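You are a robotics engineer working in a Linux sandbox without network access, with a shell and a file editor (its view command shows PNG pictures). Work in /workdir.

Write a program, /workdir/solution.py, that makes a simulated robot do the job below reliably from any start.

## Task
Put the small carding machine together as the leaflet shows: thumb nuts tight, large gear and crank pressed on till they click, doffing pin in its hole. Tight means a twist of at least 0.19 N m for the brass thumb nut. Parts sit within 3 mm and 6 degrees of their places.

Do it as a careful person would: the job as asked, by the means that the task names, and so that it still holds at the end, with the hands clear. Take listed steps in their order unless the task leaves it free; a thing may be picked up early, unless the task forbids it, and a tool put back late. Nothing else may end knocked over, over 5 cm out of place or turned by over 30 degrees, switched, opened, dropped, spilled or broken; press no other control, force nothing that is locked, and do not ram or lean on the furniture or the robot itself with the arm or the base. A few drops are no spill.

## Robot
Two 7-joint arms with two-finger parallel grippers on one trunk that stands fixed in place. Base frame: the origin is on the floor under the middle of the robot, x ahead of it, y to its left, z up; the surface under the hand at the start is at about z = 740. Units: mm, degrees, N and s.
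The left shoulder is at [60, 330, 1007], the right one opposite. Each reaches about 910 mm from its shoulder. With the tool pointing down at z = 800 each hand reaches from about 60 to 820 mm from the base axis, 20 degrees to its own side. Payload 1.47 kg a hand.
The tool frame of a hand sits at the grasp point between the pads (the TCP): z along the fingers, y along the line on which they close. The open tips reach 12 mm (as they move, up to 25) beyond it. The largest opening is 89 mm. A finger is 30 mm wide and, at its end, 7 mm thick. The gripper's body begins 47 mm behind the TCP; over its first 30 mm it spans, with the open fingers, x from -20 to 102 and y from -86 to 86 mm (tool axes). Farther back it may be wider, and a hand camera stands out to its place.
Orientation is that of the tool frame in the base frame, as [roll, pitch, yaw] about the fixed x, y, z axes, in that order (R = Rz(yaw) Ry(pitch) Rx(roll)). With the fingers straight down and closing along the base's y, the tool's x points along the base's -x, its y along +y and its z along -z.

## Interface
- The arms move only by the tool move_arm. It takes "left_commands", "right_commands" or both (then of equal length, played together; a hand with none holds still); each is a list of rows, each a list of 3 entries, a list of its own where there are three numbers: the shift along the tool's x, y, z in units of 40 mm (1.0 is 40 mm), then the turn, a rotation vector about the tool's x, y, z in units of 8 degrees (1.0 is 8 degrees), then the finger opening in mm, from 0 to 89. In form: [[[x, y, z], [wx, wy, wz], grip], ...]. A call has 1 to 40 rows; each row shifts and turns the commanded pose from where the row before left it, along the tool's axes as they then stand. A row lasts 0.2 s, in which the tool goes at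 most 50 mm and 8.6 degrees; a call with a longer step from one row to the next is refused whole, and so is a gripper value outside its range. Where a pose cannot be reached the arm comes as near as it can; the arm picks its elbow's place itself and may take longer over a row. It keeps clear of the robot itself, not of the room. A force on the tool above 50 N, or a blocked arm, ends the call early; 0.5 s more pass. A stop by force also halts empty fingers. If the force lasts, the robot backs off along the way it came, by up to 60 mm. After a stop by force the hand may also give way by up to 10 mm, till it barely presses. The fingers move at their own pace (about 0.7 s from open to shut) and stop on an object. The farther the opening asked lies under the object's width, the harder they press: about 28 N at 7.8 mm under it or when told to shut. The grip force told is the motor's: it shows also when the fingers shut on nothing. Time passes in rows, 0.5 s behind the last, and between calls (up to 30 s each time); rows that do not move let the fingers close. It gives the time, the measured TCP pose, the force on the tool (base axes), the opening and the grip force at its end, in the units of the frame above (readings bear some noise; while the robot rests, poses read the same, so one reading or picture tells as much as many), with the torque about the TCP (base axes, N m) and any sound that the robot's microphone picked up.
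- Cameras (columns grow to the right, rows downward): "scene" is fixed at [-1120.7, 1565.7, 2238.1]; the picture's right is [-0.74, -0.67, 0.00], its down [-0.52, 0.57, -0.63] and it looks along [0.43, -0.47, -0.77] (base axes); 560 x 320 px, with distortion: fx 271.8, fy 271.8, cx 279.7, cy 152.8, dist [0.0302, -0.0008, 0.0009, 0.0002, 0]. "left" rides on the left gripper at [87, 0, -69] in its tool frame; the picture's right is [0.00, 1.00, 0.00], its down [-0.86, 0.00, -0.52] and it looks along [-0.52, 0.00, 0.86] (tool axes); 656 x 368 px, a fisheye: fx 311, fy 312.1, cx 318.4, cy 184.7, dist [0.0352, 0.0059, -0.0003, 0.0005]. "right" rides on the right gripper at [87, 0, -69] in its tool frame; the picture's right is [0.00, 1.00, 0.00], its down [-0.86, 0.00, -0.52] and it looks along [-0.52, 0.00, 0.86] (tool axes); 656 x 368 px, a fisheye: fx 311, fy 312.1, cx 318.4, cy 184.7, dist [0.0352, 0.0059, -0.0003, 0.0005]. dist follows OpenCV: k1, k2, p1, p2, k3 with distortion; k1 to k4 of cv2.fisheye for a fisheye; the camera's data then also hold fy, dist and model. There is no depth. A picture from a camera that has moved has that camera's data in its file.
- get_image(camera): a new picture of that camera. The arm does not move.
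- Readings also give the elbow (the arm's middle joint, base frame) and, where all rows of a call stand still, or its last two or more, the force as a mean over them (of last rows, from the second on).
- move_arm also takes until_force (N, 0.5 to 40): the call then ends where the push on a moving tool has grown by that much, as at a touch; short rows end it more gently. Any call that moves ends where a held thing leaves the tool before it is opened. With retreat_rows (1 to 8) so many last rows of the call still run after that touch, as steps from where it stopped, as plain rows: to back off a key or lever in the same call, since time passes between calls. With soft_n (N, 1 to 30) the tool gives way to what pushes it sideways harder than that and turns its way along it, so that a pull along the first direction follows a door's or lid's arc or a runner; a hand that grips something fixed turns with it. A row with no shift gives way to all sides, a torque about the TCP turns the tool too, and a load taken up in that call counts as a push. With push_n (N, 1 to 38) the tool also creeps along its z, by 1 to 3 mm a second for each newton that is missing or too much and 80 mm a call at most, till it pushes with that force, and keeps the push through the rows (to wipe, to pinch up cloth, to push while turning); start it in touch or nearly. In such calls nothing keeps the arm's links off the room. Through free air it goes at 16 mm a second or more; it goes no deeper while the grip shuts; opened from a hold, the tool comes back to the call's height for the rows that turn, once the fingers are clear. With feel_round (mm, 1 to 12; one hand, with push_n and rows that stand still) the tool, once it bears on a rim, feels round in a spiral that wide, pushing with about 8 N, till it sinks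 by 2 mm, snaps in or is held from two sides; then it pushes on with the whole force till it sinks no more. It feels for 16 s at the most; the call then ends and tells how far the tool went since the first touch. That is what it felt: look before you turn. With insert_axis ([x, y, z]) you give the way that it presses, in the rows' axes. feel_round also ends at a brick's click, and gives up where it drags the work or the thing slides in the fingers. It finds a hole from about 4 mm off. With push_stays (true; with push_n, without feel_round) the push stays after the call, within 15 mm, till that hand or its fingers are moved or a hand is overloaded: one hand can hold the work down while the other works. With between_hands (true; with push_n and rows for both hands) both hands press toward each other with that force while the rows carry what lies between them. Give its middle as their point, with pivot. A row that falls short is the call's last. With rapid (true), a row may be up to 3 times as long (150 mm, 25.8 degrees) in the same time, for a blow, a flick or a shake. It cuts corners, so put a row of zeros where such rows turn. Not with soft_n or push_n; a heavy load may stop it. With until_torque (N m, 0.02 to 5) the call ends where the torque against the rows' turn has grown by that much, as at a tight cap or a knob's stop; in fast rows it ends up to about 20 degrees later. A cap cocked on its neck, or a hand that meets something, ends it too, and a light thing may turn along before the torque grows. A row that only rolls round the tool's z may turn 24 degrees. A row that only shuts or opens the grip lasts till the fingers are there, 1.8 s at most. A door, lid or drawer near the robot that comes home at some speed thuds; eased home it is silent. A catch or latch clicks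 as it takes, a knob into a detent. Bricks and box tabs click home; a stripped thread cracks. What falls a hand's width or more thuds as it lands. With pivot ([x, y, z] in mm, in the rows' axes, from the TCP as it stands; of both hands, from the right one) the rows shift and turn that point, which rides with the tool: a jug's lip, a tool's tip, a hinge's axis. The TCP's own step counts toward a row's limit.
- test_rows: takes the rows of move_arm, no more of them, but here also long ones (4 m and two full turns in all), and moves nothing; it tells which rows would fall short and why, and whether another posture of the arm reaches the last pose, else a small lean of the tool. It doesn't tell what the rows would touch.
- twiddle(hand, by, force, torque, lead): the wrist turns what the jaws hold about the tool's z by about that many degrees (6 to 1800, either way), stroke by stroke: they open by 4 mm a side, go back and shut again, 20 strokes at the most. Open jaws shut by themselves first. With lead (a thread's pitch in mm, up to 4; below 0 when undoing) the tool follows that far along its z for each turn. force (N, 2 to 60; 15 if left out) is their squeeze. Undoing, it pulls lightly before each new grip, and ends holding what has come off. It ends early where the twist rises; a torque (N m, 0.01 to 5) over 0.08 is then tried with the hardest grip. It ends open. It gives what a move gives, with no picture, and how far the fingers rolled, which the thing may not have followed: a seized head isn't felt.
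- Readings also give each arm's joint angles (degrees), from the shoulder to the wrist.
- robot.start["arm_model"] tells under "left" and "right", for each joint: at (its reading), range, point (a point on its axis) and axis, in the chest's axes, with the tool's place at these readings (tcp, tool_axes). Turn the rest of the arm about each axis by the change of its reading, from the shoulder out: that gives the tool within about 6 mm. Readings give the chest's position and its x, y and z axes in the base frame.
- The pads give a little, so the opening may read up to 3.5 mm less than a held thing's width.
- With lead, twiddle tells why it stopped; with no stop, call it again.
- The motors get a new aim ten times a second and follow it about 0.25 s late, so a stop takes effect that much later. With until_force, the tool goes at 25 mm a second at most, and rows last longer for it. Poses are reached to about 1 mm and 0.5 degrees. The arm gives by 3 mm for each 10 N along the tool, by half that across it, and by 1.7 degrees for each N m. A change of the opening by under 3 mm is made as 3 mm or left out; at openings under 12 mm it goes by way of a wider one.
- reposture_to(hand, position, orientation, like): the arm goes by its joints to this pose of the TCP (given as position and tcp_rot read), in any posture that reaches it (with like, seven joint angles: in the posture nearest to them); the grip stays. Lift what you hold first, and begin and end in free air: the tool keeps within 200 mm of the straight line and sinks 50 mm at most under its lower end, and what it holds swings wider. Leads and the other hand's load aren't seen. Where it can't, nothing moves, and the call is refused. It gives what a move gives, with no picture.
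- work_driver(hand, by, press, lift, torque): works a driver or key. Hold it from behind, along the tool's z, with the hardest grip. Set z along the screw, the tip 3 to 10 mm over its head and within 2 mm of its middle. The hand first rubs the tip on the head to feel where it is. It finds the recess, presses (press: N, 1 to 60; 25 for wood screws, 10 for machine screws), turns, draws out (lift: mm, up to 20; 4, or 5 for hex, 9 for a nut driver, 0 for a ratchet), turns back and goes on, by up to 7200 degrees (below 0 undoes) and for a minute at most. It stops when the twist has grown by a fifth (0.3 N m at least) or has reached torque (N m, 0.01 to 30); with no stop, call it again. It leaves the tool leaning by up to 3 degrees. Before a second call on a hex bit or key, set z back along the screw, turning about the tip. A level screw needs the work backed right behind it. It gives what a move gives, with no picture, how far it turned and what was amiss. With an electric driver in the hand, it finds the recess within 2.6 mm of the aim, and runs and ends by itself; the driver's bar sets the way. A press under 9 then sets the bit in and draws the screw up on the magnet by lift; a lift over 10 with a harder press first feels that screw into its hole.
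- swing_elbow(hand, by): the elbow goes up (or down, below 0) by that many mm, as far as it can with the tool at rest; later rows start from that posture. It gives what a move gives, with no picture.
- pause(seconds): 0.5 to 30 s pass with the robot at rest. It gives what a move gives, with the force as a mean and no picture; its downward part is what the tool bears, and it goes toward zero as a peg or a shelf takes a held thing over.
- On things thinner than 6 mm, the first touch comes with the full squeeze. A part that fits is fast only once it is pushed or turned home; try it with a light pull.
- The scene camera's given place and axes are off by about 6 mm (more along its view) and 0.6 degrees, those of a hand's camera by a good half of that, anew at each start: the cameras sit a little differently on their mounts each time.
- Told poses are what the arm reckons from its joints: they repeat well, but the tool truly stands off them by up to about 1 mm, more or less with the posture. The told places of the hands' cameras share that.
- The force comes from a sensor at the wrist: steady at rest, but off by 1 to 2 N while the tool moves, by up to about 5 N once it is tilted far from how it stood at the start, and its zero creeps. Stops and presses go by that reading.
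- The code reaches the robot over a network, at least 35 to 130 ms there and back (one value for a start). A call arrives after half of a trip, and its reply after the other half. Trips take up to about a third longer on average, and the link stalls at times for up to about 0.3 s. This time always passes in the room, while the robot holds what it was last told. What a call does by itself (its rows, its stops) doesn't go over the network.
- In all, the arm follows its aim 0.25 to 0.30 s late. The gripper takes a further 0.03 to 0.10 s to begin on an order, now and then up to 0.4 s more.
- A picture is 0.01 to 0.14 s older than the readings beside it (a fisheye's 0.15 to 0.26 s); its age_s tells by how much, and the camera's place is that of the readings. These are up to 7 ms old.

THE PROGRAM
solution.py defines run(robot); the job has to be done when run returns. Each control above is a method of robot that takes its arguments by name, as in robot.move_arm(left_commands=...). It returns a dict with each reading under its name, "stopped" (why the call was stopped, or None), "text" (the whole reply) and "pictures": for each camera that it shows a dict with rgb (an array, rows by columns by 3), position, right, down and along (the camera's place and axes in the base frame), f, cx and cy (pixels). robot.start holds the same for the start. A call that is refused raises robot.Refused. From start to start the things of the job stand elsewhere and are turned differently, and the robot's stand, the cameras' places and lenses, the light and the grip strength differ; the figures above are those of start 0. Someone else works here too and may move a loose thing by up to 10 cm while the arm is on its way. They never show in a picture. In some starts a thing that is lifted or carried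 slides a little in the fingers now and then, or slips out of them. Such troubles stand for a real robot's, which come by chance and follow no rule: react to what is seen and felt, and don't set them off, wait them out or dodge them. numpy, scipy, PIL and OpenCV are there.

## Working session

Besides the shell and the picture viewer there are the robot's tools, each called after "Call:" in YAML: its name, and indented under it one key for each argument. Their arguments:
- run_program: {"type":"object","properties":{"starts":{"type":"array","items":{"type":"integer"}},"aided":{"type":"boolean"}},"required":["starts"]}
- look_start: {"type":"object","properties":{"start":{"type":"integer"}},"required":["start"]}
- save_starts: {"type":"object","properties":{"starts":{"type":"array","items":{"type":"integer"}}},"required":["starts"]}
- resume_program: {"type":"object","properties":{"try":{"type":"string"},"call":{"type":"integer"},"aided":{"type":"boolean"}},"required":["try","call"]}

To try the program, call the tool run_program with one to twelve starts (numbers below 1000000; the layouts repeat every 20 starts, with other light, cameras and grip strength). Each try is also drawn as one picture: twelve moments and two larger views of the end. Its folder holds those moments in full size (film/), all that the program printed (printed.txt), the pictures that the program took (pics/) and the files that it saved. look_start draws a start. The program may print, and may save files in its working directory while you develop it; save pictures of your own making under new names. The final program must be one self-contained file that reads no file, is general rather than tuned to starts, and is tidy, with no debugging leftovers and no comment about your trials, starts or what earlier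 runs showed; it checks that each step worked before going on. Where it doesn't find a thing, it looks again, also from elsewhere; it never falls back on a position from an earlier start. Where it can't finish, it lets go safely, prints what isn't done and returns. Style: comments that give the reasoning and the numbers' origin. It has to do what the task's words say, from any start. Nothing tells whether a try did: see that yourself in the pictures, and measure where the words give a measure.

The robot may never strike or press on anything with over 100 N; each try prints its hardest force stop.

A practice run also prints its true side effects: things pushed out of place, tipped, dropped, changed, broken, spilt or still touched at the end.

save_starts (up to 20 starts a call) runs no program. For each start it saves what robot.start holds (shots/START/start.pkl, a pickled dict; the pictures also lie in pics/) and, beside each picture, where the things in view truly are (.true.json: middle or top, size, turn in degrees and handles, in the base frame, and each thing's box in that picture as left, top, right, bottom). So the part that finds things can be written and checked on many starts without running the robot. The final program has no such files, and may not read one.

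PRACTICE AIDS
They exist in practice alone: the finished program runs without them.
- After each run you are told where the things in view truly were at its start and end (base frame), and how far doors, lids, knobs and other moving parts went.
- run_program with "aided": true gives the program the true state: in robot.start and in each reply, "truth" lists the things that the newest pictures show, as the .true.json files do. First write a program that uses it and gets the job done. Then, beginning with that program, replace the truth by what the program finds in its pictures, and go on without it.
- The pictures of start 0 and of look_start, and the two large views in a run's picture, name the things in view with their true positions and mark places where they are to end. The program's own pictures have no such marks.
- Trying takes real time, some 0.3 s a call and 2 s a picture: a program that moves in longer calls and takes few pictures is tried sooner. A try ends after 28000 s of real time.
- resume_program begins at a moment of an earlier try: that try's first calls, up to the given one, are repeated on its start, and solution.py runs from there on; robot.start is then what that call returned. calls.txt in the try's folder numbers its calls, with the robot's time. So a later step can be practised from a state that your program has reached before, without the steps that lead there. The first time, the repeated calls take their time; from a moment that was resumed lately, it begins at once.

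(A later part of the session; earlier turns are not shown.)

```bash
cd /workdir && cat src/30_pictures* src/25_parts* tmp/ev.py dev/drop.py dev/debug.py
```

```text
# ----------------------------------------------------------------------------
# Pictures, and fitting shapes to the edges in them.
# ----------------------------------------------------------------------------

CLEAR_EDGE = 12.0  # colour change per pixel from which an edge counts in full; grain makes about 3
WIDE_REACH = 30  # pixels: some 20 mm from the usual viewing distance
TABLE_TINT = np.array([-0.07, -0.09, 0.0])  # the table's log(R/G), log(B/G) against those of grey


def tints(rgb):
    """log(R/G), log(B/G) and log(G); the offset keeps grain in dark pixels from counting."""
    red, green, blue = np.moveaxis(np.log(rgb + 8), -1, 0)
    return np.stack([red - green, blue - green, green], -1)


def table_tint(pictures):
    """The tint of the greenest quarter of what the pictures show between the arms."""
    grid = plan_grid((350, -500), (750, 500), 6, TABLE).reshape(-1, 3)
    seen = np.concatenate([tints(p.sample(p.project(grid[p.shows(grid)])[None])[0]) for p in pictures])
    seen = seen[seen[:, 2] > np.median(seen[:, 2]) - 0.5]
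    greenness = -3 * seen[:, 0] - seen[:, 1]
    return np.median(seen[greenness > np.percentile(greenness, 75)], 0)


def plan_grid(low, high, cell, z):
    x, y = np.meshgrid(np.arange(low[0], high[0], cell), np.arange(low[1], high[1], cell), indexing="ij")
    return np.stack([x, y, z + 0 * x], -1)


class Picture:
    def __init__(self, data, tool, width, mount, tint):
        """tool, width: the hand's pose and opening; mount: the camera in the tool frame; tint: the
        table's, as this camera shows it. The camera's told place is not used, as it can be 2 mm off
        the told tool's, and the hand goes by that one."""
        self.rgb = cv2.GaussianBlur(data["rgb"].astype(np.float32), (0, 0), 0.6)
        self.tool = tool
        self.focal = np.array([data["f"], data["fy"]])
        self.centre = np.array([data["cx"], data["cy"]])
        self.dist = data["dist"]
        self.blinds = [Thing(hand_shape(round(width), whole=False), tool)]  # the hand, and then what it carries
        self.tint, self.painted = tint, {}
        self.remount(mount)

    def remount(self, mount):
        self.camera = self.tool @ mount
        self.eye = self.camera[:3, 3]

    def _stretch(self, angle):
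        k, t = self.dist, angle ** 2
        return 1 + t * (k[0] + t * (k[1] + t * (k[2] + t * k[3])))

    def project(self, points, camera=None):
        camera = self.camera if camera is None else camera
        p = (np.asarray(points, float) - camera[:3, 3]) @ camera[:3, :3]
        r = np.hypot(p[..., 0], p[..., 1]) + 1e-9
        angle = np.minimum(np.arctan2(r, p[..., 2]), 1.6)
        return self.centre + self.focal * p[..., :2] * (angle * self._stretch(angle) / r)[..., None]

    def ray(self, pixels):
        p = (np.asarray(pixels, float) - self.centre) / self.focal
        angle = r = np.linalg.norm(p, axis=-1, keepdims=True) + 1e-9
        for _ in range(6):
            angle = r / self._stretch(angle)
        return np.concatenate([p / r * np.sin(angle), np.cos(angle)], -1) @ self.camera[:3, :3].T

    def at_height(self, pixels, z):
        ray = self.ray(pixels)
        return self.eye + ray * (z - self.eye[2]) / np.minimum(ray[..., 2:], -1e-3)

    def inside(self, pixels, margin=4):
        """Within the picture, and short of the lens's dark corners."""
        size = np.array(self.rgb.shape[1::-1])
        return (((pixels > margin) & (pixels < size - 1 - margin)).all(-1)
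                & (np.linalg.norm((pixels - self.centre) / self.focal, axis=-1) < 1.05))

    def sample(self, pixels, image=None):
        pixels = pixels.astype(np.float32)
        return cv2.remap(self.rgb if image is None else image, pixels[..., 0], pixels[..., 1],
                         cv2.INTER_LINEAR, borderMode=cv2.BORDER_REPLICATE)

    def looks_like(self, paint):
        """For each pixel, how well it goes with this paint, from 0 to 1. Where red is
        overexposed, the surface may be redder than it shows."""
        if paint not in self.painted:
            red, blue, lightness = np.moveaxis(tints(self.rgb) - (self.tint - TABLE_TINT).astype(np.float32), -1, 0)
            red = red + np.float32([0, 0.3, 0.6])[:, None, None] * (self.rgb[..., 0] > 245)
            values = np.degrees(np.arctan2(-blue, red)), np.hypot(red, blue), lightness
            fades = 6, 0.25 * max(paint.saturation[0], 0.1), 0.12
            beyond = [(value - np.clip(value, *span)) / fade for value, span, fade in zip(values, paint, fades)]
            self.painted[paint] = np.exp(-sum(b ** 2 for b in beyond)).max(0)
        return self.painted[paint]

    def shows(self, points, others=()):
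        """Which points are in view: hidden neither by the hand nor by the other things."""
        seen = self.inside(self.project(points))
        rays = unit(points - self.eye)
        for thing in [*self.blinds, *others]:
            way = thing.middle - self.eye
            doubt = seen & (way @ way - (rays @ way) ** 2 < thing.shape.radius ** 2)
            if doubt.any():
                back, grow = inverse(thing.T), 1.0 if thing in self.blinds else -0.15
                seen[doubt] = ~thing.shape.hides(apply(back, points[doubt]), apply(back, self.eye), grow)
        return seen

    def shows_of(self, grid, others=()):
        """The same for a plan grid; every third point each way tells enough."""
        coarse = grid[1::3, 1::3]
        seen = self.shows(coarse.reshape(-1, 3), others).reshape(coarse.shape[:2])
        return cv2.resize(np.float32(seen), grid.shape[1::-1])

    def outline(self, shape, T, others=()):
        """The shape's edge points in view: their rows in shape.outline, places in the shape's frame,
        pixels, and unit normals in the picture."""
        edges = shape.outline(apply(inverse(T), self.eye))
        rows = np.flatnonzero(self.shows(apply(T, edges[:, :3]), [Thing(shape, T), *others]))
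        points = edges[rows, :3]
        pixels = self.project(apply(T, points))
        along = unit(self.project(apply(T, points + 0.1 * edges[rows, 3:])) - pixels)
        return rows, points, pixels, along[:, ::-1] * (1, -1)

    def shows_enough(self, thing, others):
        """Whether enough of a thing's edges are in view to tell if it is there."""
        return len(self.outline(thing.shape, thing.T, others)[0]) > 40

    def peaks(self, pixels, normals, reach):
        """Along each normal, in half pixels from -reach to reach: how steep an edge peaks there
        (else 0), and its exact offset."""
        offsets = np.arange(-reach - 1, reach + 1.01, 0.5)
        across = pixels[:, None] + normals[:, None] * offsets[:, None]
        along = (normals[:, ::-1] * (1, -1))[:, None]
        profile = sum(self.sample(across + along * k) for k in (-1, 0, 1)) / 3
        slope = np.linalg.norm(profile[:, 2:] - profile[:, :-2], axis=2)
        before, here, after = slope[:, :-2], slope[:, 1:-1], slope[:, 2:]
        peak = (here >= before) & (here > after)
        return here * peak, offsets[2:-2] + 0.25 * peak * (before - after) / np.minimum(before - 2 * here + after, -1e-6)

    def find_edges(self, pixels, normals, reach):
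        """The offset along each normal of the likeliest edge within reach, and its steepness."""
        steepness, offsets = self.peaks(pixels, normals, reach)
        best = np.arange(len(pixels)), np.argmax(np.sqrt(steepness) * np.exp(-(offsets / reach) ** 2), 1)
        return offsets[best], steepness[best]

    def match(self, pixels, normals, reach):
        """Offsets to the edges, and weights that play down faint and far ones."""
        offsets, steepness = self.find_edges(pixels, normals, reach)
        return offsets, np.minimum(steepness / CLEAR_EDGE, 1) ** 2 / (1 + (3 * offsets / reach) ** 2)


def best_change(peaks, J, slack, x):
    """Search widely for the change of x that puts most edge points on peaks; J tells how each
    point moves with it. Keeps the best guesses and scatters round them, ever more narrowly."""
    random = np.random.default_rng(0)
    pick = random.permutation(len(J))[:500]
    peaks, J = np.minimum(peaks[pick] / CLEAR_EDGE, 1).astype(np.float32) ** 2, J[pick]
    guesses = np.vstack([0 * x, 1.3 * slack * random.normal(size=(2500, len(x))) - x])
    for blur in (2.5, 2.0, 1.5, 1.2, 1.0, 0.8):
        worth = np.zeros_like(peaks)
        for k in range(-int(4 * blur), int(4 * blur) + 1):
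            worth = np.maximum(worth, np.roll(peaks, k, 1) * np.exp(-(k / 2 / blur) ** 2))
        worth[:, [0, -1]] = 0
        column = np.clip(2 * J @ guesses.T + peaks.shape[1] / 2, 0, peaks.shape[1] - 1).astype(int)
        score = np.take_along_axis(worth, column, 1).sum(0) - (((x + guesses) / slack) ** 2).sum(1)
        best = guesses[np.argsort(-score)[:40]]
        scatter = np.linalg.cholesky(np.linalg.inv(J.T @ J / len(J) * (2.5 / blur) ** 2 + np.diag((3 / slack) ** 2)))
        guesses = np.vstack([best, best.repeat(20, 0) + random.normal(size=(800, len(x))) @ scatter.T])
    return best[0]


def align(sightings, x, slack, searches):
    """Change the numbers x, which are expected within slack of zero, till the shapes' edges lie on
    those in the pictures. A sighting is a picture, a shape, its pose as a function of x, and the
    things that may hide it. Gives x and the spread that is left in it."""
    slack = spread = np.maximum(slack, 1e-3)
    for reach in [WIDE_REACH] * searches + [2.5, 2, 1.5]:
        J, found = [], []
        for picture, shape, place, others in sightings:
            T = place(x)
            _, points, pixels, normals = picture.outline(shape, T, others)
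            if len(points):
                varied = np.array([apply(place(x + dx), points) for dx in 1e-3 * np.eye(len(x))])
                J.append(((picture.project(varied) - pixels) * normals).sum(2).T / 1e-3)
                found.append(picture.peaks(pixels, normals, reach)[0] if reach == WIDE_REACH
                             else np.stack(picture.match(pixels, normals, reach), 1))
        if not J:
            break
        J, found = np.concatenate(J), np.concatenate(found)
        if reach == WIDE_REACH:
            x = x + best_change(found, J, slack, x)
        else:
            offsets, weights = found.T
            H = J.T @ (J * weights[:, None]) + np.diag(slack ** -2.0)
            x = x + np.linalg.solve(H, J.T @ (weights * offsets) - x / slack ** 2)
            spread = np.sqrt(np.diag(np.linalg.inv(H)))
    return x, spread


def fit(shape, expected, pictures, slack, pivot=None, others=(), searches=1):
    """The pose near the expected one at which the shape fits the pictures best. slack tells how far
    off it may be: three shifts and three turns in the pivot's frame (else at its middle, in base axes)."""
    pivot = pose(apply(expected, shape.middle)) if pivot is None else pivot
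    local = inverse(pivot) @ expected

    def place(x):
        return pivot @ nudge(x) @ local
    return place(align([(picture, shape, place, others) for picture in pictures], np.zeros(6), slack, searches)[0])


def calibrate(pictures, things, others, searches):
    """Find how a camera truly sits on its mount, from the open fingers and from things that stand flat
    and are seen from all sides. Moves the things and the pictures' cameras; gives the mount."""
    def place(x, k):
        return things[k].T @ standing(x[6 + 3 * k], x[7 + 3 * k], 0, x[8 + 3 * k])

    def seeming(picture, k, x):
        T = picture.tool if k is None else place(x, k)
        return picture.camera @ inverse(nudge(x)) @ inverse(picture.camera) @ T

    blend = copy.copy(pictures[0])  # in the pictures' mean, the fingers stand out from a blur
    blend.rgb, blend.blinds = np.mean([picture.rgb for picture in pictures], 0), []
    sightings = [(blend, FINGERS, functools.partial(seeming, blend, None), [])] + [
        (picture, thing.shape, functools.partial(seeming, picture, k), [other for other in others if other is not thing])
        for k, thing in enumerate(things) for picture in pictures]
    slack = np.r_[2, 2, 4, 0.4, 0.4, 0.4, np.tile((3, 3, 1.5), len(things))]
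    x, _ = align(sightings, 0 * slack, slack, searches)
    for k, thing in enumerate(things):
        thing.T = place(x, k)
    mount = inverse(blend.tool) @ blend.camera @ nudge(x)
    for picture in pictures:
        picture.remount(mount)
    return mount


def matches(shape, T, pictures, others=(), within=1):
    """For each of the shape's edge points in view, how well a picture bears it out within so many pixels."""
    found = [np.zeros(3)]
    for picture in pictures:
        _, _, pixels, normals = picture.outline(shape, T, others)
        if len(pixels):
            offsets, steepness = picture.find_edges(pixels, normals, 2 * within)
            found.append(np.minimum(steepness / CLEAR_EDGE, 1) * np.exp(-(offsets / within) ** 2))
    return np.concatenate(found)


def agreement(shape, T, pictures, others=(), within=1, least=0):
    """The share of those points that are borne out. If fewer than least are in view, the rest count against it."""
    found = matches(shape, T, pictures, others, within)
    return found.sum() / max(len(found), least)


def plan_view(pictures, paint, grid, others=()):
    """For each point of a grid, how well the pictures agree that there is this paint. What lies
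    higher or lower falls on other points in each picture, so the geometric mean thins it out;
    one added vote against does the same for points that few pictures show."""
    total, count = np.full(grid.shape[:2], np.log(0.1)), np.ones(grid.shape[:2])
    for picture in pictures:
        seen = picture.shows_of(grid, others)
        total += seen * np.log(0.1 + picture.sample(picture.project(grid), picture.looks_like(paint)))
        count += seen
    return np.exp(total / count) - 0.1
# ----------------------------------------------------------------------------
# The kit, measured from pictures. The frame's x runs from the pan's end to the
# drum's, the gears go on its -y side, and its z starts at the table. Round
# parts have their axis along z; the others have their origin under their middle.
# ----------------------------------------------------------------------------

WALL_Y, WALL_TOP, ROLLER_X, DRUM_X, SHAFT_Z = 61.0, 84.3, -19.0, 60.0, 78.0
STUDS_X, STUD_TOP, PIN_X, RAIL_TOP = (-99.0, 140.0), 105.3, -143.0, 96.3

FRAME = Shape(
    mirrored([(-159.7, 159.7, 52, 69.8, 0, 62.2), (-159.7, -31.5, 52, 69.8, 62.2, WALL_TOP),
              (-6.4, 47.4, 52, 69.8, 62.2, WALL_TOP), (72.5, 159.7, 52, 69.8, 62.2, WALL_TOP)], 1)
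    + [(-159.7, -147, -52, 52, 8.6, 60.3), (-147, -135, -52, 52, 8.6, 50.2), (-60, -47, -52, 52, 25, 50.2),
       (-47, -43, -52, 52, 25, 53.3), (138, 158, -52, 52, 8.6, 35.3), (-159.7, 159.7, -52, 52, 6, 8.6)],
    [(x, y, 2.5, WALL_TOP, STUD_TOP) for x in STUDS_X for y in (-WALL_Y, WALL_Y)],
    [(PIN_X, WALL_Y, 2.8, WALL_TOP)], step=6)
TRAY = Shape([(-170, 170, -130, 130, 0, 6)] + mirrored([(166, 170, -130, 130, 6, 12.5)], 0)
             + mirrored([(-170, 170, 126, 130, 6, 12.5)], 1), step=10)
RACK = Shape([(-12, 12, -51, 51, 0, 24.4)], step=4)
BLOCK = Shape([(-11.8, 11.8, -12.4, 12.4, 0, 9.3)] + mirrored(mirrored(
    [(6, 11.8, 0, 12.4, 9.3, 22), (11.8, 15.8, 9.5, 12.4, 0, 22)], 1), 0), step=2)
PAN = Shape([(-49, 49, -50.8, 50.8, 0, 2.8), (-49, -46.2, -50.8, 50.8, 2.8, 42)]
            + mirrored([(-46.2, 30, 49, 50.8, 2.8, 14.2)], 1), step=4)
ROLLER = Shape(rods=[(0, 0, 18, -45, 45), (0, 0, 4.4, -79, 75), (0, 0, 3.8, 75, 93)], step=3)
DRUM = Shape(rods=[(0, 0, 49.5, -45, 45), (0, 0, 4.4, -79, 75), (0, 0, 3.8, 75, 108)], step=4)
RAIL = Shape([(-131, 131, -8.8, 8.8, 0, 12)], holes=[
    (s * x, 0, r, z) for s in (-1, 1) for x, r in ((119.5, 3.5), (39.5, 4.2)) for z in (0, 12)], step=4)
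NUT = Shape(rods=[(0, 0, 13, 7.2, 17.2), (0, 0, 12, 17.2, 18.2), (0, 0, 7.2, 0, 7.2)],
            holes=[(0, 0, 3.6, 0), (0, 0, 3.6, 18.2)], step=2)
SMALL_GEAR = Shape(rods=[(0, 0, 19.4, 0, 8), (0, 0, 10.6, 8, 17.8)], holes=[(0, 0, 4, 0), (0, 0, 4, 17.8)], step=2)
LARGE_GEAR = Shape(rods=[(0, 0, 60.4, 0, 8), (0, 0, 12.7, 8, 27.7)], holes=[(0, 0, 4, 0), (0, 0, 4, 27.7)], step=3)
CRANK = Shape([(0, 60, -7.1, 7.1, 0, 6)], [(0, 0, 11.8, 0, 15.8), (52, 0, 8, 10, 55)],
              [(0, 0, 4, 0), (0, 0, 4, 15.8)], step=2)
POST = Shape(rods=[(0, 0, 6.9, 10.5, 60), (0, 0, 3.4, 0, 70)], step=2)
BRUSH = Shape([(-11, 11, -74, 74, 13, 26), (-7, 7, -45, 45, 0, 13)],
              holes=[(0, y, 4.5, z) for y in (-WALL_Y, WALL_Y) for z in (13, 26)], step=3)
PIN = Shape(rods=[(0, 0, 2.5, 0, 58), (0, 0, 6.7, 58, 80), (0, 0, 8.3, 80, 118)], step=2.5)


# same-place variants: worth and evidence
exec(open('dev/lib.py').read())
CUBE=[pose(axes=R) for R in Rotation.create_group('O').as_matrix()]
def case(run,ps,name,near=None):
    S=stream(run); P=[topic(S[p]) for p in ps]; th=[Thing(KINDS[n].shape,T,KINDS[n]) for n,T,s in S[ps[-1]+(near is None)]['things']]
    c=P[0].tool[:3,3] if near is None else near
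    t=min((t for t in th if t.kind.name==name),key=lambda t:np.linalg.norm((t.middle-c)[:2])); return P,t,[o for o in th if o is not t]
if __name__=='__main__':
  for run,ps,name in [('025_start113',[35,36],'block'),('025_start113',[61,62],'block'),('025_start113',[65,66],'block'),('025_start116',[48,49],'block'),('025_start116',[52,53],'block'),('025_start116',[58,59],'block'),('025_start116',[64,65],'block'),('025_start114',[50,51],'block'),('025_start113',[43,44],'block')]:
    P,t,O=case(run,ps,name); k=t.kind; M=pose(k.shape.middle); seen=[]; out=[]
    for R in CUBE:
        T=t.T@M@R@inverse(M)
        if any(k.deviation(T,U)[1]<20 for U in seen): continue
        seen.append(T); T=settle(k,T,P,O); m=matches(k.shape,T,P,O); out.append((round((m-.3).sum()),round(worth(k,T,P,O),2),T[:3,2].round(1).tolist(),round(T[2,0],1)))
    print(run[-3:],ps,*sorted(out,reverse=True)[:4])
_DROP={'':0.45,'drum':0.15,'block':0.3}
# ---- development only ----
import pickle as _pk, base64 as _b64, time as _time, zlib as _zl, traceback as _tb
_LOG=open('log.txt','w'); _PICS=open('pics.stream','wb'); _N=[globals().get('_N0',0)]; _NP=[0]; _JOB=[]; _T0=_time.time()
def _f(x):
    if isinstance(x,np.ndarray) and x.shape==(4,4): return f'<{np.round(x[:3,3],1).tolist()} hx{heading(x[:3,0]):.1f} z{np.round(x[:3,2],3).tolist()}>'
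    if isinstance(x,(np.ndarray,float,np.floating)): return np.round(x,2).tolist()
    if isinstance(x,(list,tuple)) and x and isinstance(x[0],(float,np.floating)): return np.round(x,2).tolist()
    return x
def log(*a): print(' '.join(str(_f(x)) for x in a).replace(', ',','),file=_LOG,flush=True)
class _Spy:
    def __init__(s,robot):
        s._r=robot; s.start=robot.start; s.Refused=robot.Refused
        if _STATE: s.start=dict(robot.pause(seconds=0.5)); _N[0]+=1; s.start['pictures']={k:dict(right=X,down=Y,along=Z,position=X) for k in('left','right')}
    def __getattr__(s,name):
        def call(**k):
            _N[0]+=1
            try: r=getattr(s._r,name)(**k)
            except s.Refused as e: log(f'  #{_N[0]} {name} REFUSED',e); raise
            side=k.get('hand') or k.get('camera') or ('right' if 'right_commands' in k and 'left_commands' not in k else 'left' if 'left_commands' in k else getattr(s,'_side') if '_side' in s.__dict__ else 'left')
            s._side=side
            opts={a:(len(b) if 'commands' in a else _f(b)) for a,b in k.items() if a not in('hand','camera','position','orientation','like','insert_axis')}
            extra=[l for l in r['text'].split('\n') if l and not l.startswith(('left_','right_','chest','t:','stops so far')) and 'joints allow' not in l]
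            if name in('get_image',): log(f'  #{_N[0]} image {side} P{_NP[0]}',r.get(side+'_position'))
            elif side+'_position' in r: log(f'  #{_N[0]} t{r["t"]:.0f} {side[0]} {name[:5]}',*[f'{a[:7]}={b}' for a,b in opts.items()],r[side+'_position'],r[side+'_tcp_rot'],'F',r[side+'_ft_force'],'M',r[side+'_wrist_torque'],'w',r[side+'_width'],r[side+'_grip_force'],'q',[round(q) for q in r[side+'_joint angles']],'ely',round(r[side+'_elbow'][1]),*[e.replace('stopped in row','STOP').replace('the force on the tool changed by as much as was asked; the commanded pose now lies on the row','touch').replace("'s line, as far along as the tool got",'')[:260] for e in extra])
            else: log(f'  #{_N[0]} {name}',*extra)
            if 'left_commands' in k and 'right_commands' in k: log('        r',r['right_position'],r['right_tcp_rot'],'F',r['right_ft_force'],'M',r['right_wrist_torque'],'w',r['right_width'],'q',[round(q) for q in r['right_joint angles']],'ely',round(r['right_elbow'][1]))
            return r
        return call
def _spylook(s):
    data=s.robot.get_image(camera=s.side)['pictures'][s.side]; c=dict(data); c['rgb']=cv2.imencode('.png',data['rgb'])[1]; j=_JOB[0]
    c.update(tcp=(s.T[:3,3],s.T[:3,:3]),hand=s.side,width=s.width,v2=1,mount=s.mount,tint=s.tint,call=_N[0],things=[(t.kind.name,t.T,t.seat is not None) for t in j.things],held=j.things.index(s.held) if s.held in j.things else None)
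    _pk.dump(c,_PICS); _PICS.flush(); p=Picture(data,s.T,s.width,s.mount,s.tint); p.number=_NP[0]; _NP[0]+=1
    return p
Arm.look=_spylook
def checkpoint(job,step):
    st=dict(things=[(t.kind.name,t.T,t.seat,t.worth) for t in job.things],room=job.room.__dict__,known=job.frame_known_to and job.frame_known_to.side,
        arms={a.side:dict(mount=a.mount,grip=a.grip,tint=a.tint) for a in job.arms},step=step,call=_N[0])
    _pk.dump(st,open(f'state_{_N[0]}.pkl','wb')); log(f'== STEP {step} {"frame" if step==0 else "end" if step>len(SEATS) else SEATS[step-1].name} call {_N[0]} real {_time.time()-_T0:.0f} cpu {_time.process_time():.0f}')
def restore(job,st):
    job.things=[]
    for n,T,seat,w in st['things']: t=Thing(KINDS[n].shape,T,KINDS[n],w); t.seat=seat; job.things.append(t)
    job.frame,job.trays=job.things[0],job.things[1:3]; job.room=Room.__new__(Room); job.room.__dict__.update(st['room'])
    for a in job.arms:
        a.__dict__.update(st['arms'][a.side])
        if a.mount[0,3]<50: a.mount=pose((87,0,-69),Rotation.from_euler('xyz',(-31.13,0,90),degrees=True).as_matrix())@a.mount
    job.frame_known_to={a.side:a for a in job.arms}.get(st['known']); return st['step']
def _trace(cls,name,after,before=None):
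    f=getattr(cls,name)
    def g(s,*a,**k):
        b=before(s,*a) if before else None; r=f(s,*a,**k); after(s,r,b,*a); return r
    setattr(cls,name,g)
def _d(A,B): return np.r_[A[:3,3]-B[:3,3],rotation_vector(A@inverse(B))].round(1)
_trace(Inspector,'refit',lambda s,r,b,t,P,*a: log('refit',t.kind.name,r,t.T,'by',_d(t.T,b),'w',t.worth,[worth(t.kind,t.T,[p],s.others(t)) for p in P]),lambda s,t,*a:t.T)
_trace(Inspector,'fit_frame',lambda s,r,b,arm,P: log('frame',arm.side,r,s.frame.T,'by',_d(s.frame.T,b),'w',s.frame.worth),lambda s,*a:s.frame.T)
_trace(Inspector,'find_parts',lambda s,r,b,*a: [log('found',t.kind.name,t.T,t.worth) for t in s.things if t.seat is None]+[log('mount',a.mount[:3,3],Rotation.from_matrix(a.mount[:3,:3]).as_euler('xyz',degrees=True)) for a in s.arms]+[log('room',s.room.low,s.room.high,s.room.foot.min())])
def _hold(s,r,b,arm):
    D=arm.hold@inverse(b); p=[0,0,finger_tip(arm.width)-5]; bl=r.blinds.pop(); ag=[agreement(arm.held.shape,arm.T@h,[r],within=2) for h in (b,arm.hold)]; r.blinds.append(bl)
    log('hold',arm.held.kind.name,apply(D,p)-p,rotation_vector(D),'agree',ag,'frame',agreement(FRAME,s.frame.T,[r],s.others(s.frame)))
_trace(Assembler,'check_hold',_hold,lambda s,arm:arm.hold)
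_trace(Assembler,'fetch',lambda s,r,b,seat: log('fetched',seat.name,r.arm.side,'final',r.grasp.final,'tilt',tilt_of(r.arm.T),'goal',r.goal))
_ins=Assembler.insert
def _insert(s,seat,move):
    arm=move.arm; rd=arm.read; last=[None]
    def read(reply):
        r=rd(reply)
        if arm.held:
            d=_d(inverse(s.frame.T)@arm.held.T,inverse(s.frame.T)@move.goal)
            if np.linalg.norm(d[:3])<seat.lead+12: log('     rel',d)
        return r
    arm.read=read
    try: return _ins(s,seat,move)
    finally: del arm.read
Assembler.insert=_insert
_conf=Assembler.inspect
def _confirm(s,seat):
    global worth
    w=worth; t=s.placed[0]
    def spy(k,T,P,o):
        v=w(k,T,P,o)
        if k is t.kind: log('confirm',k.name,_d(inverse(s.frame.T)@T,t.seat),'w',v)
        return v
    worth=spy
    try: return _conf(s,seat)
    finally: worth=w
Assembler.inspect=_confirm
_print=print
def print(*a,**k):
    if 'file' in k: return _print(*a,**k)
    log('!!',*a)
    if '_DROP' not in globals() or 'Trying' not in str(a[0]): _print(f'#{_N[0]}',*[str(x).replace('Trying again, as the ','')[:90] for x in a])
_RNG=np.random.default_rng(); _DROPPED=set()
def _drops():
    tr=Arm.travel
    def travel(s,goals,pace=1,**o):
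        t=s.held
        if t and not o and t.seat is None and t.kind.name!='frame' and id(t) not in _DROPPED:
            _DROPPED.add(id(t))
            if _RNG.random()<_DROP.get(t.kind.name,_DROP['']):
                P=[(n,T) for n,(A,B) in enumerate(zip([s.T,*goals],goals)) for T in s.path(A,B,45,8)]; k=int(_RNG.integers(0,len(P))); a=max(k-3,0)
                if a: tr(s,goals[:P[a][0]]+[P[a][1]],pace)
                R=s.rows_through(([T for n,T in P]+[P[-1][1]]*3)[a+(a>0):k+3])
                for r in R[-3:]: r[2]=min(89,s.width+14)
                s.play(R); s.rest(); log('!! DROP',t.kind.name,t.T,'in frame',apply(inverse(_JOB[0].frame.T),t.middle)); s.jaws(0)
                raise Trouble('dropped '+t.kind.name)
        return tr(s,goals,pace,**o)
    Arm.travel=travel
def run(robot):
    if '_DROP' in globals(): _drops()
    robot=_Spy(robot); job=Assembler(robot); _JOB.append(job)
    steps=[job.place_frame]+[functools.partial(job.build,seat) for seat in SEATS]; k=0
    try:
        if _STATE: k=restore(job,_pk.loads(_zl.decompress(_b64.b64decode(_STATE))))
        else: job.survey()
        while k<min(len(steps),globals().get('_UNTIL',99)):
            checkpoint(job,k)
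            try: job.attempt(steps[k])
            except Trouble as e:
                if '_DROP' not in globals() or k<10: raise
                print('SKIPPED step',k,e); job.recover()
            k+=1
        checkpoint(job,k); print('done',k)
        for a in job.arms: job.park(a)
    except (Trouble,robot.Refused) as e: print('STOPPED at step',k,e)
    except Exception: log(_tb.format_exc()); print('CRASH',_tb.format_exc()[-140:])
```

```bash
cd /workdir && cat src/60_bench*
```

```text
# ----------------------------------------------------------------------------
# The bench: what stands where, and planning round it. Costs are in points; one
# point is about as bad as tilting a grasp by 15 degrees.
# ----------------------------------------------------------------------------

NEVER = np.inf
STANDOFF = 45  # from here a grasp is approached with the force watched
HOVER = 25  # a part is looked at this far before it can touch its seat
TRAVEL_ROOM = 15
STEEPEST = 72  # degrees of the tool from upright; beyond, the hand meets the table
JOINT_LIMITS = np.array([165, 108, 180, 176, 165, 165, 166])  # 5 to 10 degrees inside the arm's ranges
JOINT_EASE = np.array([120, 80, 180, 150, 80, 125, 100])  # beyond these the arm starts to swing its elbow

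CELL = 2.5  # of the table's plan
REGRASP_COST = 5
FRAME_LIFT = 24  # over the trays' rims, which are 12.5 high
FRAME_SPARE = 18  # by which the jaws are wider than the frame's bars as they near them
FOOTPRINT = np.array([(x, y, 0) for x in np.linspace(-160, 160, 33) for y in np.linspace(-70, 70, 15)
                      if abs(x) == 160 or abs(y) == 70])  # the frame's outline

Move = collections.namedtuple("Move", "arm grasp opening goal")


def cheapest(options, further):
    """Of (cost, option) pairs, the option that is cheapest with its further cost added, and that total."""
    best, least = None, NEVER
    for cost, option in sorted(options, key=lambda pair: pair[0]):
        if cost >= least:
            break
        cost += further(option)
        if cost < least:
            best, least = option, cost
    return best, least


def tightness(room):
    return NEVER if room < 0.5 else 0.7 * max(0, 5 - room)


def release_width(grasp):
    """Clear of the part, and not under the 12 mm that the jaws can go to directly."""
    return max(grasp.width + 6, 12)


def layings(kind, rest, choice):
    """Those of a choice of grasps with which a thing can be laid in a rest. The hand stays as upright as
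    the thing's lean allows, and where a finger would touch the table first, the thing falls the last bit."""
    found = []
    for grasp in choice:
        held = grasp.T if grasp.square is None else grasp.square
        options = rest @ np.array(kind.twins) @ held
        T = options[np.argmin(tilt_of(options).round())]
        on_rim = not kind.period and rest is not kind.flat_rests[0]
        lean = np.clip(tilt_of(T) - 30, 0, 0 if on_rim else kind.lean)
        T = pose(T[:3, 3], turn(unit(np.cross(T[:3, 2], -Z)), lean)[:3, :3] @ T[:3, :3]) if lean else T
        if tilt_of(T) < STEEPEST:
            lowest = apply(T @ inverse(held), kind.shape.skin)[:, 2].min()
            fall = max(lowest + 2 - apply(T, hand_shape(round(release_width(grasp))).corners)[:, 2].min(), 0)
            if fall < 14:
                found.append(grasp._replace(cost=grasp.cost + tilt_of(T) / 30 + lean / 15 + fall / 4,
                                            final=False, put=inverse(rest) @ moved(T, (fall - lowest) * Z)))
    return found


@functools.cache
def usual_layings(kind, number):
    return layings(kind, kind.flat_rests[number], GRASPS[kind.name])


class Bench:
    def __init__(self, robot):
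        self.robot, self.arms = robot, [Arm(robot, "left"), Arm(robot, "right")]
        self.things, self.trays, self.frame, self.room = [], [], None, None
        self.frame_known_to = None  # the arm that has looked at it since it last moved
        self.failed = []  # (arm, tool pose) of grasps that came to nothing

    def others(self, *left_out):
        return [thing for thing in self.things if thing not in left_out]

    def loose(self, name):
        return [thing for thing in self.things if thing.kind.name == name and thing.seat is None]

    def move_frame(self, T):
        self.frame.T = T
        for thing in self.things:
            if thing.seat is not None:
                thing.T = T @ thing.seat

    def strain(self, arm, T):
        """The cost of the arm's posture at a pose, or at an array of them. Wrist and elbow stand
        out by about 60 and 120 mm."""
        joints, elbow, wrist, reached = arm.posture(T)
        possible = (reached & (np.abs(joints) < JOINT_LIMITS).all(-1) & (joints[..., 5] > 10)
                    & (self.room.space(wrist) > 70) & (elbow[..., 1] > self.room.low[1] + 145))
        stretch = np.maximum(np.linalg.norm(wrist - arm.shoulder, axis=-1) - 600, 0)
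        across = np.maximum(-arm.outward * T[..., 1, 3] - 80, 0)  # into the other arm's half of the table
        return np.where(possible, (np.maximum(np.abs(joints) - JOINT_EASE, 0).sum(-1) + stretch + across) / 20, NEVER)

    def space(self, shape, T, obstacles, enough):
        corners = apply(T, shape.corners if len(shape.boxes) else shape.skin[::7])
        room = min(enough, corners[:, 2].min() - TABLE, self.room.space(corners).min() - 8)
        return room if room < -3 else clearance(shape, T, obstacles, room)

    def hand_room(self, arm, T, opening, obstacles, enough=5):
        hands = [Thing(hand_shape(89), other.T) for other in self.arms if other is not arm]
        return self.space(hand_shape(round(opening)), T, obstacles + hands, enough)

    def travel_room(self, arm, T):
        """The room for the hand, with what it holds, at T."""
        obstacles = self.others(arm.held)
        room = min(self.hand_room(arm, T, width, obstacles, TRAVEL_ROOM)
                   for width in {round(arm.width), round(arm.width if arm.held else arm.grip)})
        return min(room, self.space(arm.held.shape, T @ arm.hold, obstacles, TRAVEL_ROOM)) if arm.held else room

    def route(self, arm, goal):
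        """Waypoints to the goal, and whether the way is tight. It goes straight if there is room, else over
        the top, and no higher than needed, as what slips should not fall far. The last 70 mm of a descent
        are straight down. From under an overhang, the hand gets out along its fingers or away from the frame."""
        def raised(T, z):
            inward = unit((arm.shoulder - T[:3, 3]) * (1, 1, 0))
            poses = [moved(T, Z * (z - T[2, 3]) + back * inward) for back in (0, 30, 60, 100, -40, 160, 240)]
            return next((P for P in poses if self.strain(arm, P) < NEVER), poses[0])

        def fits(T, tight):
            at_an_end = min(np.linalg.norm((T - end)[:2, 3]) for end in (arm.T, goal)) < 20
            return self.travel_room(arm, T) >= (min(needed, -1) if tight and at_an_end else needed)

        def escapes(T):
            across = self.frame.T[:3, 1]
            return T, T @ shift(0, 0, -70), moved(T, 50 * across * np.sign((T - self.frame.T)[:3, 3] @ across))

        needed = min(self.travel_room(arm, arm.T), self.travel_room(arm, goal)) - 1
        for tight, *ends in itertools.product((False, True), escapes(arm.T), escapes(goal)):
            low, high = min(ends[0][2, 3], ends[1][2, 3] + 70), max(T[2, 3] for T in ends)
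            for z in [*np.arange(low, high - 15, 50), *high + np.array([0, 30, 60, 100, 150, 210, 280])]:
                via = [ends[0], *[raised(T, z) for T in ends if T[2, 3] < z - 3], ends[1]]
                via = [T for T in via if T is not arm.T and T is not goal]
                poses = [T for A, B in zip([arm.T, *via], [*via, goal]) for T in arm.path(A, B, 15, 8)]
                if arm.posture(np.array(poses)).reached.all() and all(fits(T, tight) for T in poses):
                    return [*via, goal], tight
        raise Trouble(f"no way for the {arm.side} arm")

    def viewpoint(self, arm, point, yaw, height):
        """A pose with the tool about so high over a point and the camera looking at it along yaw."""
        inward = unit((arm.shoulder - point) * (1, 1, 0))
        options = [(up / 40 + abs(back) / 30 + abs(turned) / 12, down(*point + back * inward + Z * (height + up), yaw + turned))
                   for up in (0, 30, 60, 100, 150) for back in (0, 40, 80, 130, 200, -40, -80) for turned in (0, -20, 20, -45, 45)]
        T, _ = cheapest(options, lambda T: self.strain(arm, T) + (self.travel_room(arm, T) < TRAVEL_ROOM and NEVER))
        if T is None:
            raise Trouble(f"the {arm.side} arm finds no place to look from")
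        return T

    def plan(self, thing, choice, goals, way, lead, leeway=0):
        """The cheapest move that takes a thing by one of a choice of grasps to one of the goals, which it
        nears by lead from the direction way; and its cost."""
        arms, obstacles = self.arms, self.others(thing)
        choice = [grasp for grasp in choice if tilt_of(thing.T @ grasp.T) < STEEPEST]
        if not choice or not goals:
            return None, NEVER
        picks = thing.T @ np.array([grasp.T for grasp in choice])
        puts = np.array(goals)[:, None] @ np.array([grasp.put for grasp in choice])
        costs = np.array([grasp.cost for grasp in choice]) + (tilt_of(picks) + tilt_of(puts) - tilt_of(puts).min(0)) / 30
        costs = np.array([
            costs + self.bad_luck(arm, picks)
            + np.maximum(self.strain(arm, picks), self.strain(arm, picks @ shift(0, 0, -STANDOFF)))
            + np.maximum(self.strain(arm, puts), self.strain(arm, moved(puts, way * (lead + HOVER)))) for arm in arms])

        known = {}

        def room_cost(arm, opening, poses):
            """Round things have many grasps that come to the same poses of the hand, so these are remembered."""
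            key = arm, opening, (np.round(poses, 2) + 0).tobytes()
            if key not in known:
                costs = (tightness(self.hand_room(arm, T, opening, obstacles) + leeway) for T in poses)
                known[key] = NEVER if (first := next(costs)) == NEVER else max(first, *costs)
            return known[key]

        @functools.cache
        def pick_cost(arm, k):
            """The cost of the room round a grasp, and the best opening: 6 mm a side to spare, or else 3."""
            options = [(NEVER, 0)]
            for opening, cost in (choice[k].width + 12, 0), (choice[k].width + 6, 1):
                if clearance(hand_shape(round(opening)), picks[k], [thing], 1) > 0.5:
                    poses = [picks[k] @ shift(0, 0, -back) for back in (0, 20, STANDOFF)]
                    options.append((cost + room_cost(arm, opening, poses), opening))
            return min(options)

        def further(option):
            a, g, k = option
            T, cost = puts[g, k], pick_cost(arms[a], k)[0]
            return cost if cost == NEVER else cost + room_cost(
                arms[a], release_width(choice[k]), [T, moved(T, way * lead / 2), T @ shift(0, 0, -20)])

        best, cost = cheapest(zip(costs[costs < NEVER], np.argwhere(costs < NEVER)), further)
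        if best is None:
            return None, NEVER
        a, g, k = best
        return Move(arms[a], choice[k], pick_cost(arms[a], k)[1], goals[g]), cost

    def bad_luck(self, arm, picks):
        """The cost of grasps that are much like ones that came to nothing."""
        return sum(4 * ((np.linalg.norm((picks - T)[:, :3, 3], axis=1) < 8) & (dot(picks[:, :3, 0], T[:3, 0]) > 0.94))
                   for who, T in self.failed if who is arm)

    def plan_direct(self, thing, seat):
        """The move that takes a thing to its seat in one grasp, and its cost."""
        F = self.frame.T
        goals = [F @ pose(seat.way * seat.stop) @ seat.T @ twin for twin in thing.kind.twins]
        choice = [grasp._replace(put=grasp.T) for grasp in GRASPS[seat.name] if grasp.final]
        return self.plan(thing, choice, goals, F[:3, :3] @ seat.way, seat.lead - seat.stop)

    def plan_next(self, thing, seat, stages=2):
        """The next move that gets a thing nearer to its seat, and the cost of all the way there. Where it
        can't well be taken straight there, it is laid on a free place first: the usual way up if that can
        be done, else any way from which it can."""
        best, least = self.plan_direct(thing, seat)
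        for number, rest in enumerate(thing.kind.flat_rests[:None if stages > 1 else stages]):
            if least < (REGRASP_COST + 3 if number == 0 else NEVER):
                break
            goals = self.free_places(thing, rest)
            for _ in range(6):
                move, cost = self.plan(thing, usual_layings(thing.kind, number), goals, Z, 10)
                if move is None or cost + REGRASP_COST >= least:
                    break
                origin, thing.T = thing.T, move.goal
                cost += REGRASP_COST + self.plan_next(thing, seat, min(number, 1))[1]
                thing.T = origin
                if cost < least:
                    best, least = move, cost
                goals = [T for T in goals if np.greater(thing.kind.deviation(T, move.goal), (10, 40)).any()]
        return best, least

    def plan_rescue(self, thing):
        """Where the usual grasps lead nowhere, any pinch will do to bring the thing into the open: best the
        usual way up, at worst as it lies. The plan's relief sorts out most of the many pinches quickly.
        The hand's shape is on the safe side, so at a pinch it may seem to touch by 2 mm."""
        kind, (tools, widths, costs) = thing.kind, pinches(thing)
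        tops, cells = self.relief(self.others(thing))
        tops = ndimage.grey_erosion(ndimage.grey_closing(tops, 3), 3)
        for width in set(widths.round()):
            these = np.flatnonzero(widths.round() == width)
            corners = apply_each(tools[these], hand_shape(int(width) + 6).corners)
            costs[these[(corners[..., 2] < tops[cells(corners)] - 2).any(1)]] = NEVER
        left = np.flatnonzero(costs < NEVER)
        costs[left] += np.minimum(*(self.strain(arm, tools[left]) + self.bad_luck(arm, tools[left]) for arm in self.arms))
        rooms = {}
        for k in np.argsort(costs)[:min(np.isfinite(costs).sum(), 4000)]:
            hand = hand_shape(round(widths[k] + 6))
            if (room := self.space(hand, tools[k], self.others(thing), 1)) > -2 and clearance(hand, tools[k], [thing], 1) > 0.5:
                rooms[k] = room
            if len(rooms) == 600:
                break
        attitude = pose(axes=thing.T[:3, :3])
        for leeway, rest in itertools.product(
                (0, 2.5), [*kind.flat_rests, moved(attitude, -Z * apply(attitude, kind.shape.skin)[:, 2].min())]):
            choice = [Grasp(inverse(thing.T) @ tools[k], widths[k], costs[k], False, give=0.45)
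                      for k in rooms if rooms[k] + leeway > 0.5][:100]
            goals = [T for T in self.free_places(thing, rest) if kind.deviation(T, thing.T)[0] > 40]
            move, _ = self.plan(thing, layings(kind, rest, choice), goals, Z, 10, leeway)
            if move:
                return move
        return None

    def relief(self, obstacles):
        """How high things stand in the cells of a plan, and a function that gives the cells of points."""
        low = self.room.low - 300
        tops = np.full(np.int32((self.room.high + 300 - low) / CELL), TABLE)

        def cells(points):
            index = np.clip(np.int32((points[..., :2] - low) / CELL), 0, np.array(tops.shape) - 1)
            return index[..., 0], index[..., 1]

        for thing in obstacles:
            points = apply(thing.T, thing.shape.skin)
            np.maximum.at(tops, cells(points), points[:, 2])
        return tops, cells

    def distances(self, above, obstacles):
        """A function that tells how far points lie, in plan, from whatever stands higher than above."""
        tops, cells = self.relief(obstacles)
        away = cv2.distanceTransform(np.uint8(tops <= TABLE + above), cv2.DIST_L2, 5) * CELL
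        return lambda points: away[cells(points)]

    def free_places(self, thing, rest):
        """Poses of a thing on free spots of the table: the nearest to it, and the nearest to the frame.
        The hand's knuckles stand out by 70 mm, so spots that are as far from tall things come first; and
        what is let go may roll, so do those well within the table's edges."""
        if thing.shape is BRUSH and rest[2, 2] > 0.5:  # it topples on its bristles, so it is laid across the rails
            return [self.frame.T @ shift(-62, 0, RAIL_TOP - 13) @ twin for twin in thing.kind.twins]
        away, tall = (self.distances(above, self.others(thing)) for above in (0, 40))
        grid = plan_grid(self.room.low, (740, self.room.high[1]), 20, TABLE).reshape(-1, 3)
        grid = grid[(away(grid) > 36) & (self.room.inset(grid) > 55) & (self.room.space(grid) > 110)]
        centred = moved(rest, -apply(rest, thing.shape.middle) * (1, 1, 0))
        turned = np.array([turn(Z, yaw) @ centred for yaw in range(0, 360, 30)])
        points = apply_each(turned, thing.shape.skin[::1 + len(thing.shape.skin) // 60]) + grid[:, None, None]
        fits = ((away(points) > 18) & (self.room.inset(points) > 25) & (self.room.space(points) > 25)).all(-1)
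        spots = []
        for centre in thing.middle, self.frame.middle:
            wanted = len(spots) + 4
            for k in np.argsort(np.linalg.norm(grid - centre, axis=1) + 8 * np.maximum(75 - tall(grid), 0)
                                + 4 * np.maximum(120 - self.room.inset(grid), 0)):
                if len(spots) < wanted and fits[k].any() and all(np.linalg.norm(grid[k] - grid[j]) > 70 for j in spots):
                    spots.append(k)
        return [moved(T, grid[k]) for k in spots for T in turned[fits[k]]]

    def frame_place(self):
        """Where the frame is best built on: gear side toward the right arm, all studs in easy reach,
        best of the left one, and room on both sides for the hands."""
        right = self.arms[1]
        places = np.array([self.frame.T] + [standing(self.room.low[0] + x, y, TABLE, yaw) for x in range(170, 300, 10)
                                            for y in range(-120, 150, 10) for yaw in range(-5, 16, 5)])
        low, tall = (self.distances(above, self.others(self.frame)) for above in (0, 25))
        outline = apply_each(places, FOOTPRINT)
        room = np.minimum.reduce([low(outline), self.room.inset(outline) + 10, self.room.space(outline) - 25]).min(1)
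        beside = apply_each(places, np.array([(x, y, 0) for x in range(-80, 121, 20) for y in (-150, -110, 95)]))
        costs = np.where(room > 12, np.maximum(35 - room, 0) / 10, NEVER) + np.maximum(35 - tall(beside).min(1), 0) / 10
        costs += np.linalg.norm((places - self.frame.T)[:, :3, 3], axis=1) / 200 + (np.arange(len(places)) > 0)
        for x, y in itertools.product(STUDS_X, SIDES):
            by_left, by_right = (self.strain(arm, places @ down(x, y, 160, 150 * arm.outward)) for arm in self.arms)
            costs += np.minimum(np.minimum(by_left, by_right + 4), 40)
        for seat in SEATS:
            if seat.way[1]:
                costs += np.minimum(self.strain(right, places @ seat.T @ GRASPS[seat.name][0].T), 20) / 4
            elif seat.name == "drum":
                holds, picks = map(np.array, zip(*[(grasp.T, grasp.cost) for grasp in GRASPS["drum"] if grasp.final]))
                picks = picks + sum(self.strain(right, drum.T @ holds) for drum in self.loose("drum"))
                costs += np.minimum((picks + self.strain(right, (places @ seat.T)[:, None] @ holds)).min(1), 20)
        return places[np.argmin(costs)]

    def frame_paths(self, goal):
        """Ways for the frame to its goal, lifted over the trays' rims and turning either way round, each
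        with its cost. The turn goes on evenly, and dynamic programming finds the shifts that keep it
        clearest of things."""
        cell, half = 10, 32
        tall = self.distances(FRAME_LIFT - 6, self.others(self.frame))
        start, yaw = self.frame.T[:3, 3], heading(self.frame.T[:3, 0])
        grid = plan_grid(start - cell * half, start + cell * (half + 0.5), cell, TABLE + FRAME_LIFT)
        stride = 0.05 * np.hypot(*np.mgrid[-1:2, -1:2])

        @functools.cache
        def crowding(yaw):
            points = grid[:, :, None] + apply(turn(Z, yaw), FOOTPRINT)
            room = np.minimum.reduce([tall(points), self.room.space(points) - 10, self.room.inset(points) + 50]).min(-1)
            return (np.maximum(35 - room, 0) / 15) ** 2 + 10 * np.maximum(5 - room, 0)

        short = wrap(heading(goal[:3, 0]) - yaw)
        for angle in [short] + [short - 360 * np.sign(short)] * int(abs(short) > 60):
            yaws = yaw + np.r_[np.zeros(12), np.linspace(0, angle, int(abs(angle) / 4) + 2), np.full(25, angle)]
            totals = [np.full(grid.shape[:2], 1e6)]
            totals[0][half, half] = 0
            for value in yaws[1:]:
                totals.append(ndimage.grey_erosion(totals[-1], structure=-stride) + crowding(value))
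            cells = [np.clip(np.int32(np.round((goal[:2, 3] - start[:2]) / cell)) + half, 0, 2 * half)]
            for total in totals[-2::-1]:
                i, j = cells[-1]
                around = np.pad(total, 1, constant_values=1e6)[i:i + 3, j:j + 3] + stride
                cells.append(cells[-1] + np.unravel_index(np.argmin(around), (3, 3)) - 1)
            states = np.array([(*grid[tuple(c)], value) for c, value in zip(cells[::-1], yaws)])
            states = states[np.r_[True, np.diff(states, axis=0).any(1)]]
            states[1:-1] = (states[:-2] + states[1:-1] + states[2:]) / 3
            yield np.array([standing(*state) for state in states]), totals[-1][tuple(cells[0])]

    def plan_carry(self, goal):
        """The frame's path to its goal, and a grasp for each hand. Where the arms would cross on the
        way, the path ends early on a free spot, from which the frame is taken anew."""
        def strain(arm, tools):
            # A jump in the last joint's angle would be a pass through its stop.
            jump = np.abs(np.diff(arm.posture(tools).joints[:, 6])).max(initial=0) > 90
            return NEVER if jump else self.strain(arm, np.r_[tools, moved(tools[[0, -1]], 60 * Z)]).max()

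        def further(option):
            path, pair = option
            left, right = (arm.limbs(path @ grasp.T) for arm, grasp in zip(self.arms, pair))
            apart = np.linalg.norm(left[:, None] - right, axis=-1).min() - 117  # the limbs' thickness
            cost = tightness(apart / 10) + sum(strain(arm, path @ grasp.T) for arm, grasp in zip(self.arms, pair))
            hands = [Thing(hand_shape(round(grasp.width + FRAME_SPARE)), grasp.T) for grasp in pair]
            return cost if cost == NEVER else cost + sum(
                tightness(min(self.space(hand.shape, F @ hand.T, self.others(self.frame), 10) - 5
                              for F in (self.frame.T, *path[::3], moved(path[-1], -FRAME_LIFT * Z)))) for hand in hands)

        low, paths = self.distances(0, self.others(self.frame)), []
        for path, cost in self.frame_paths(goal):
            outlines = apply_each(path, FOOTPRINT)
            free = np.minimum(low(outlines), self.room.inset(outlines) + 10).min(1) > 8
            paths += [(cost + len(path) / 30, path)] + [
                (cost + 40 + gap(path[k], goal)[1] / 10, path[:k + 1]) for k in range(len(path) // 4, len(path) - 1) if free[k]]
        best, _ = cheapest([(cost, (path, pair)) for cost, path in paths if cost < 100
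                            for pair in FRAME_GRASPS + [pair[::-1] for pair in FRAME_GRASPS]], further)
        if best is None:
            raise Trouble("no way was found to turn the frame")
        return best
```

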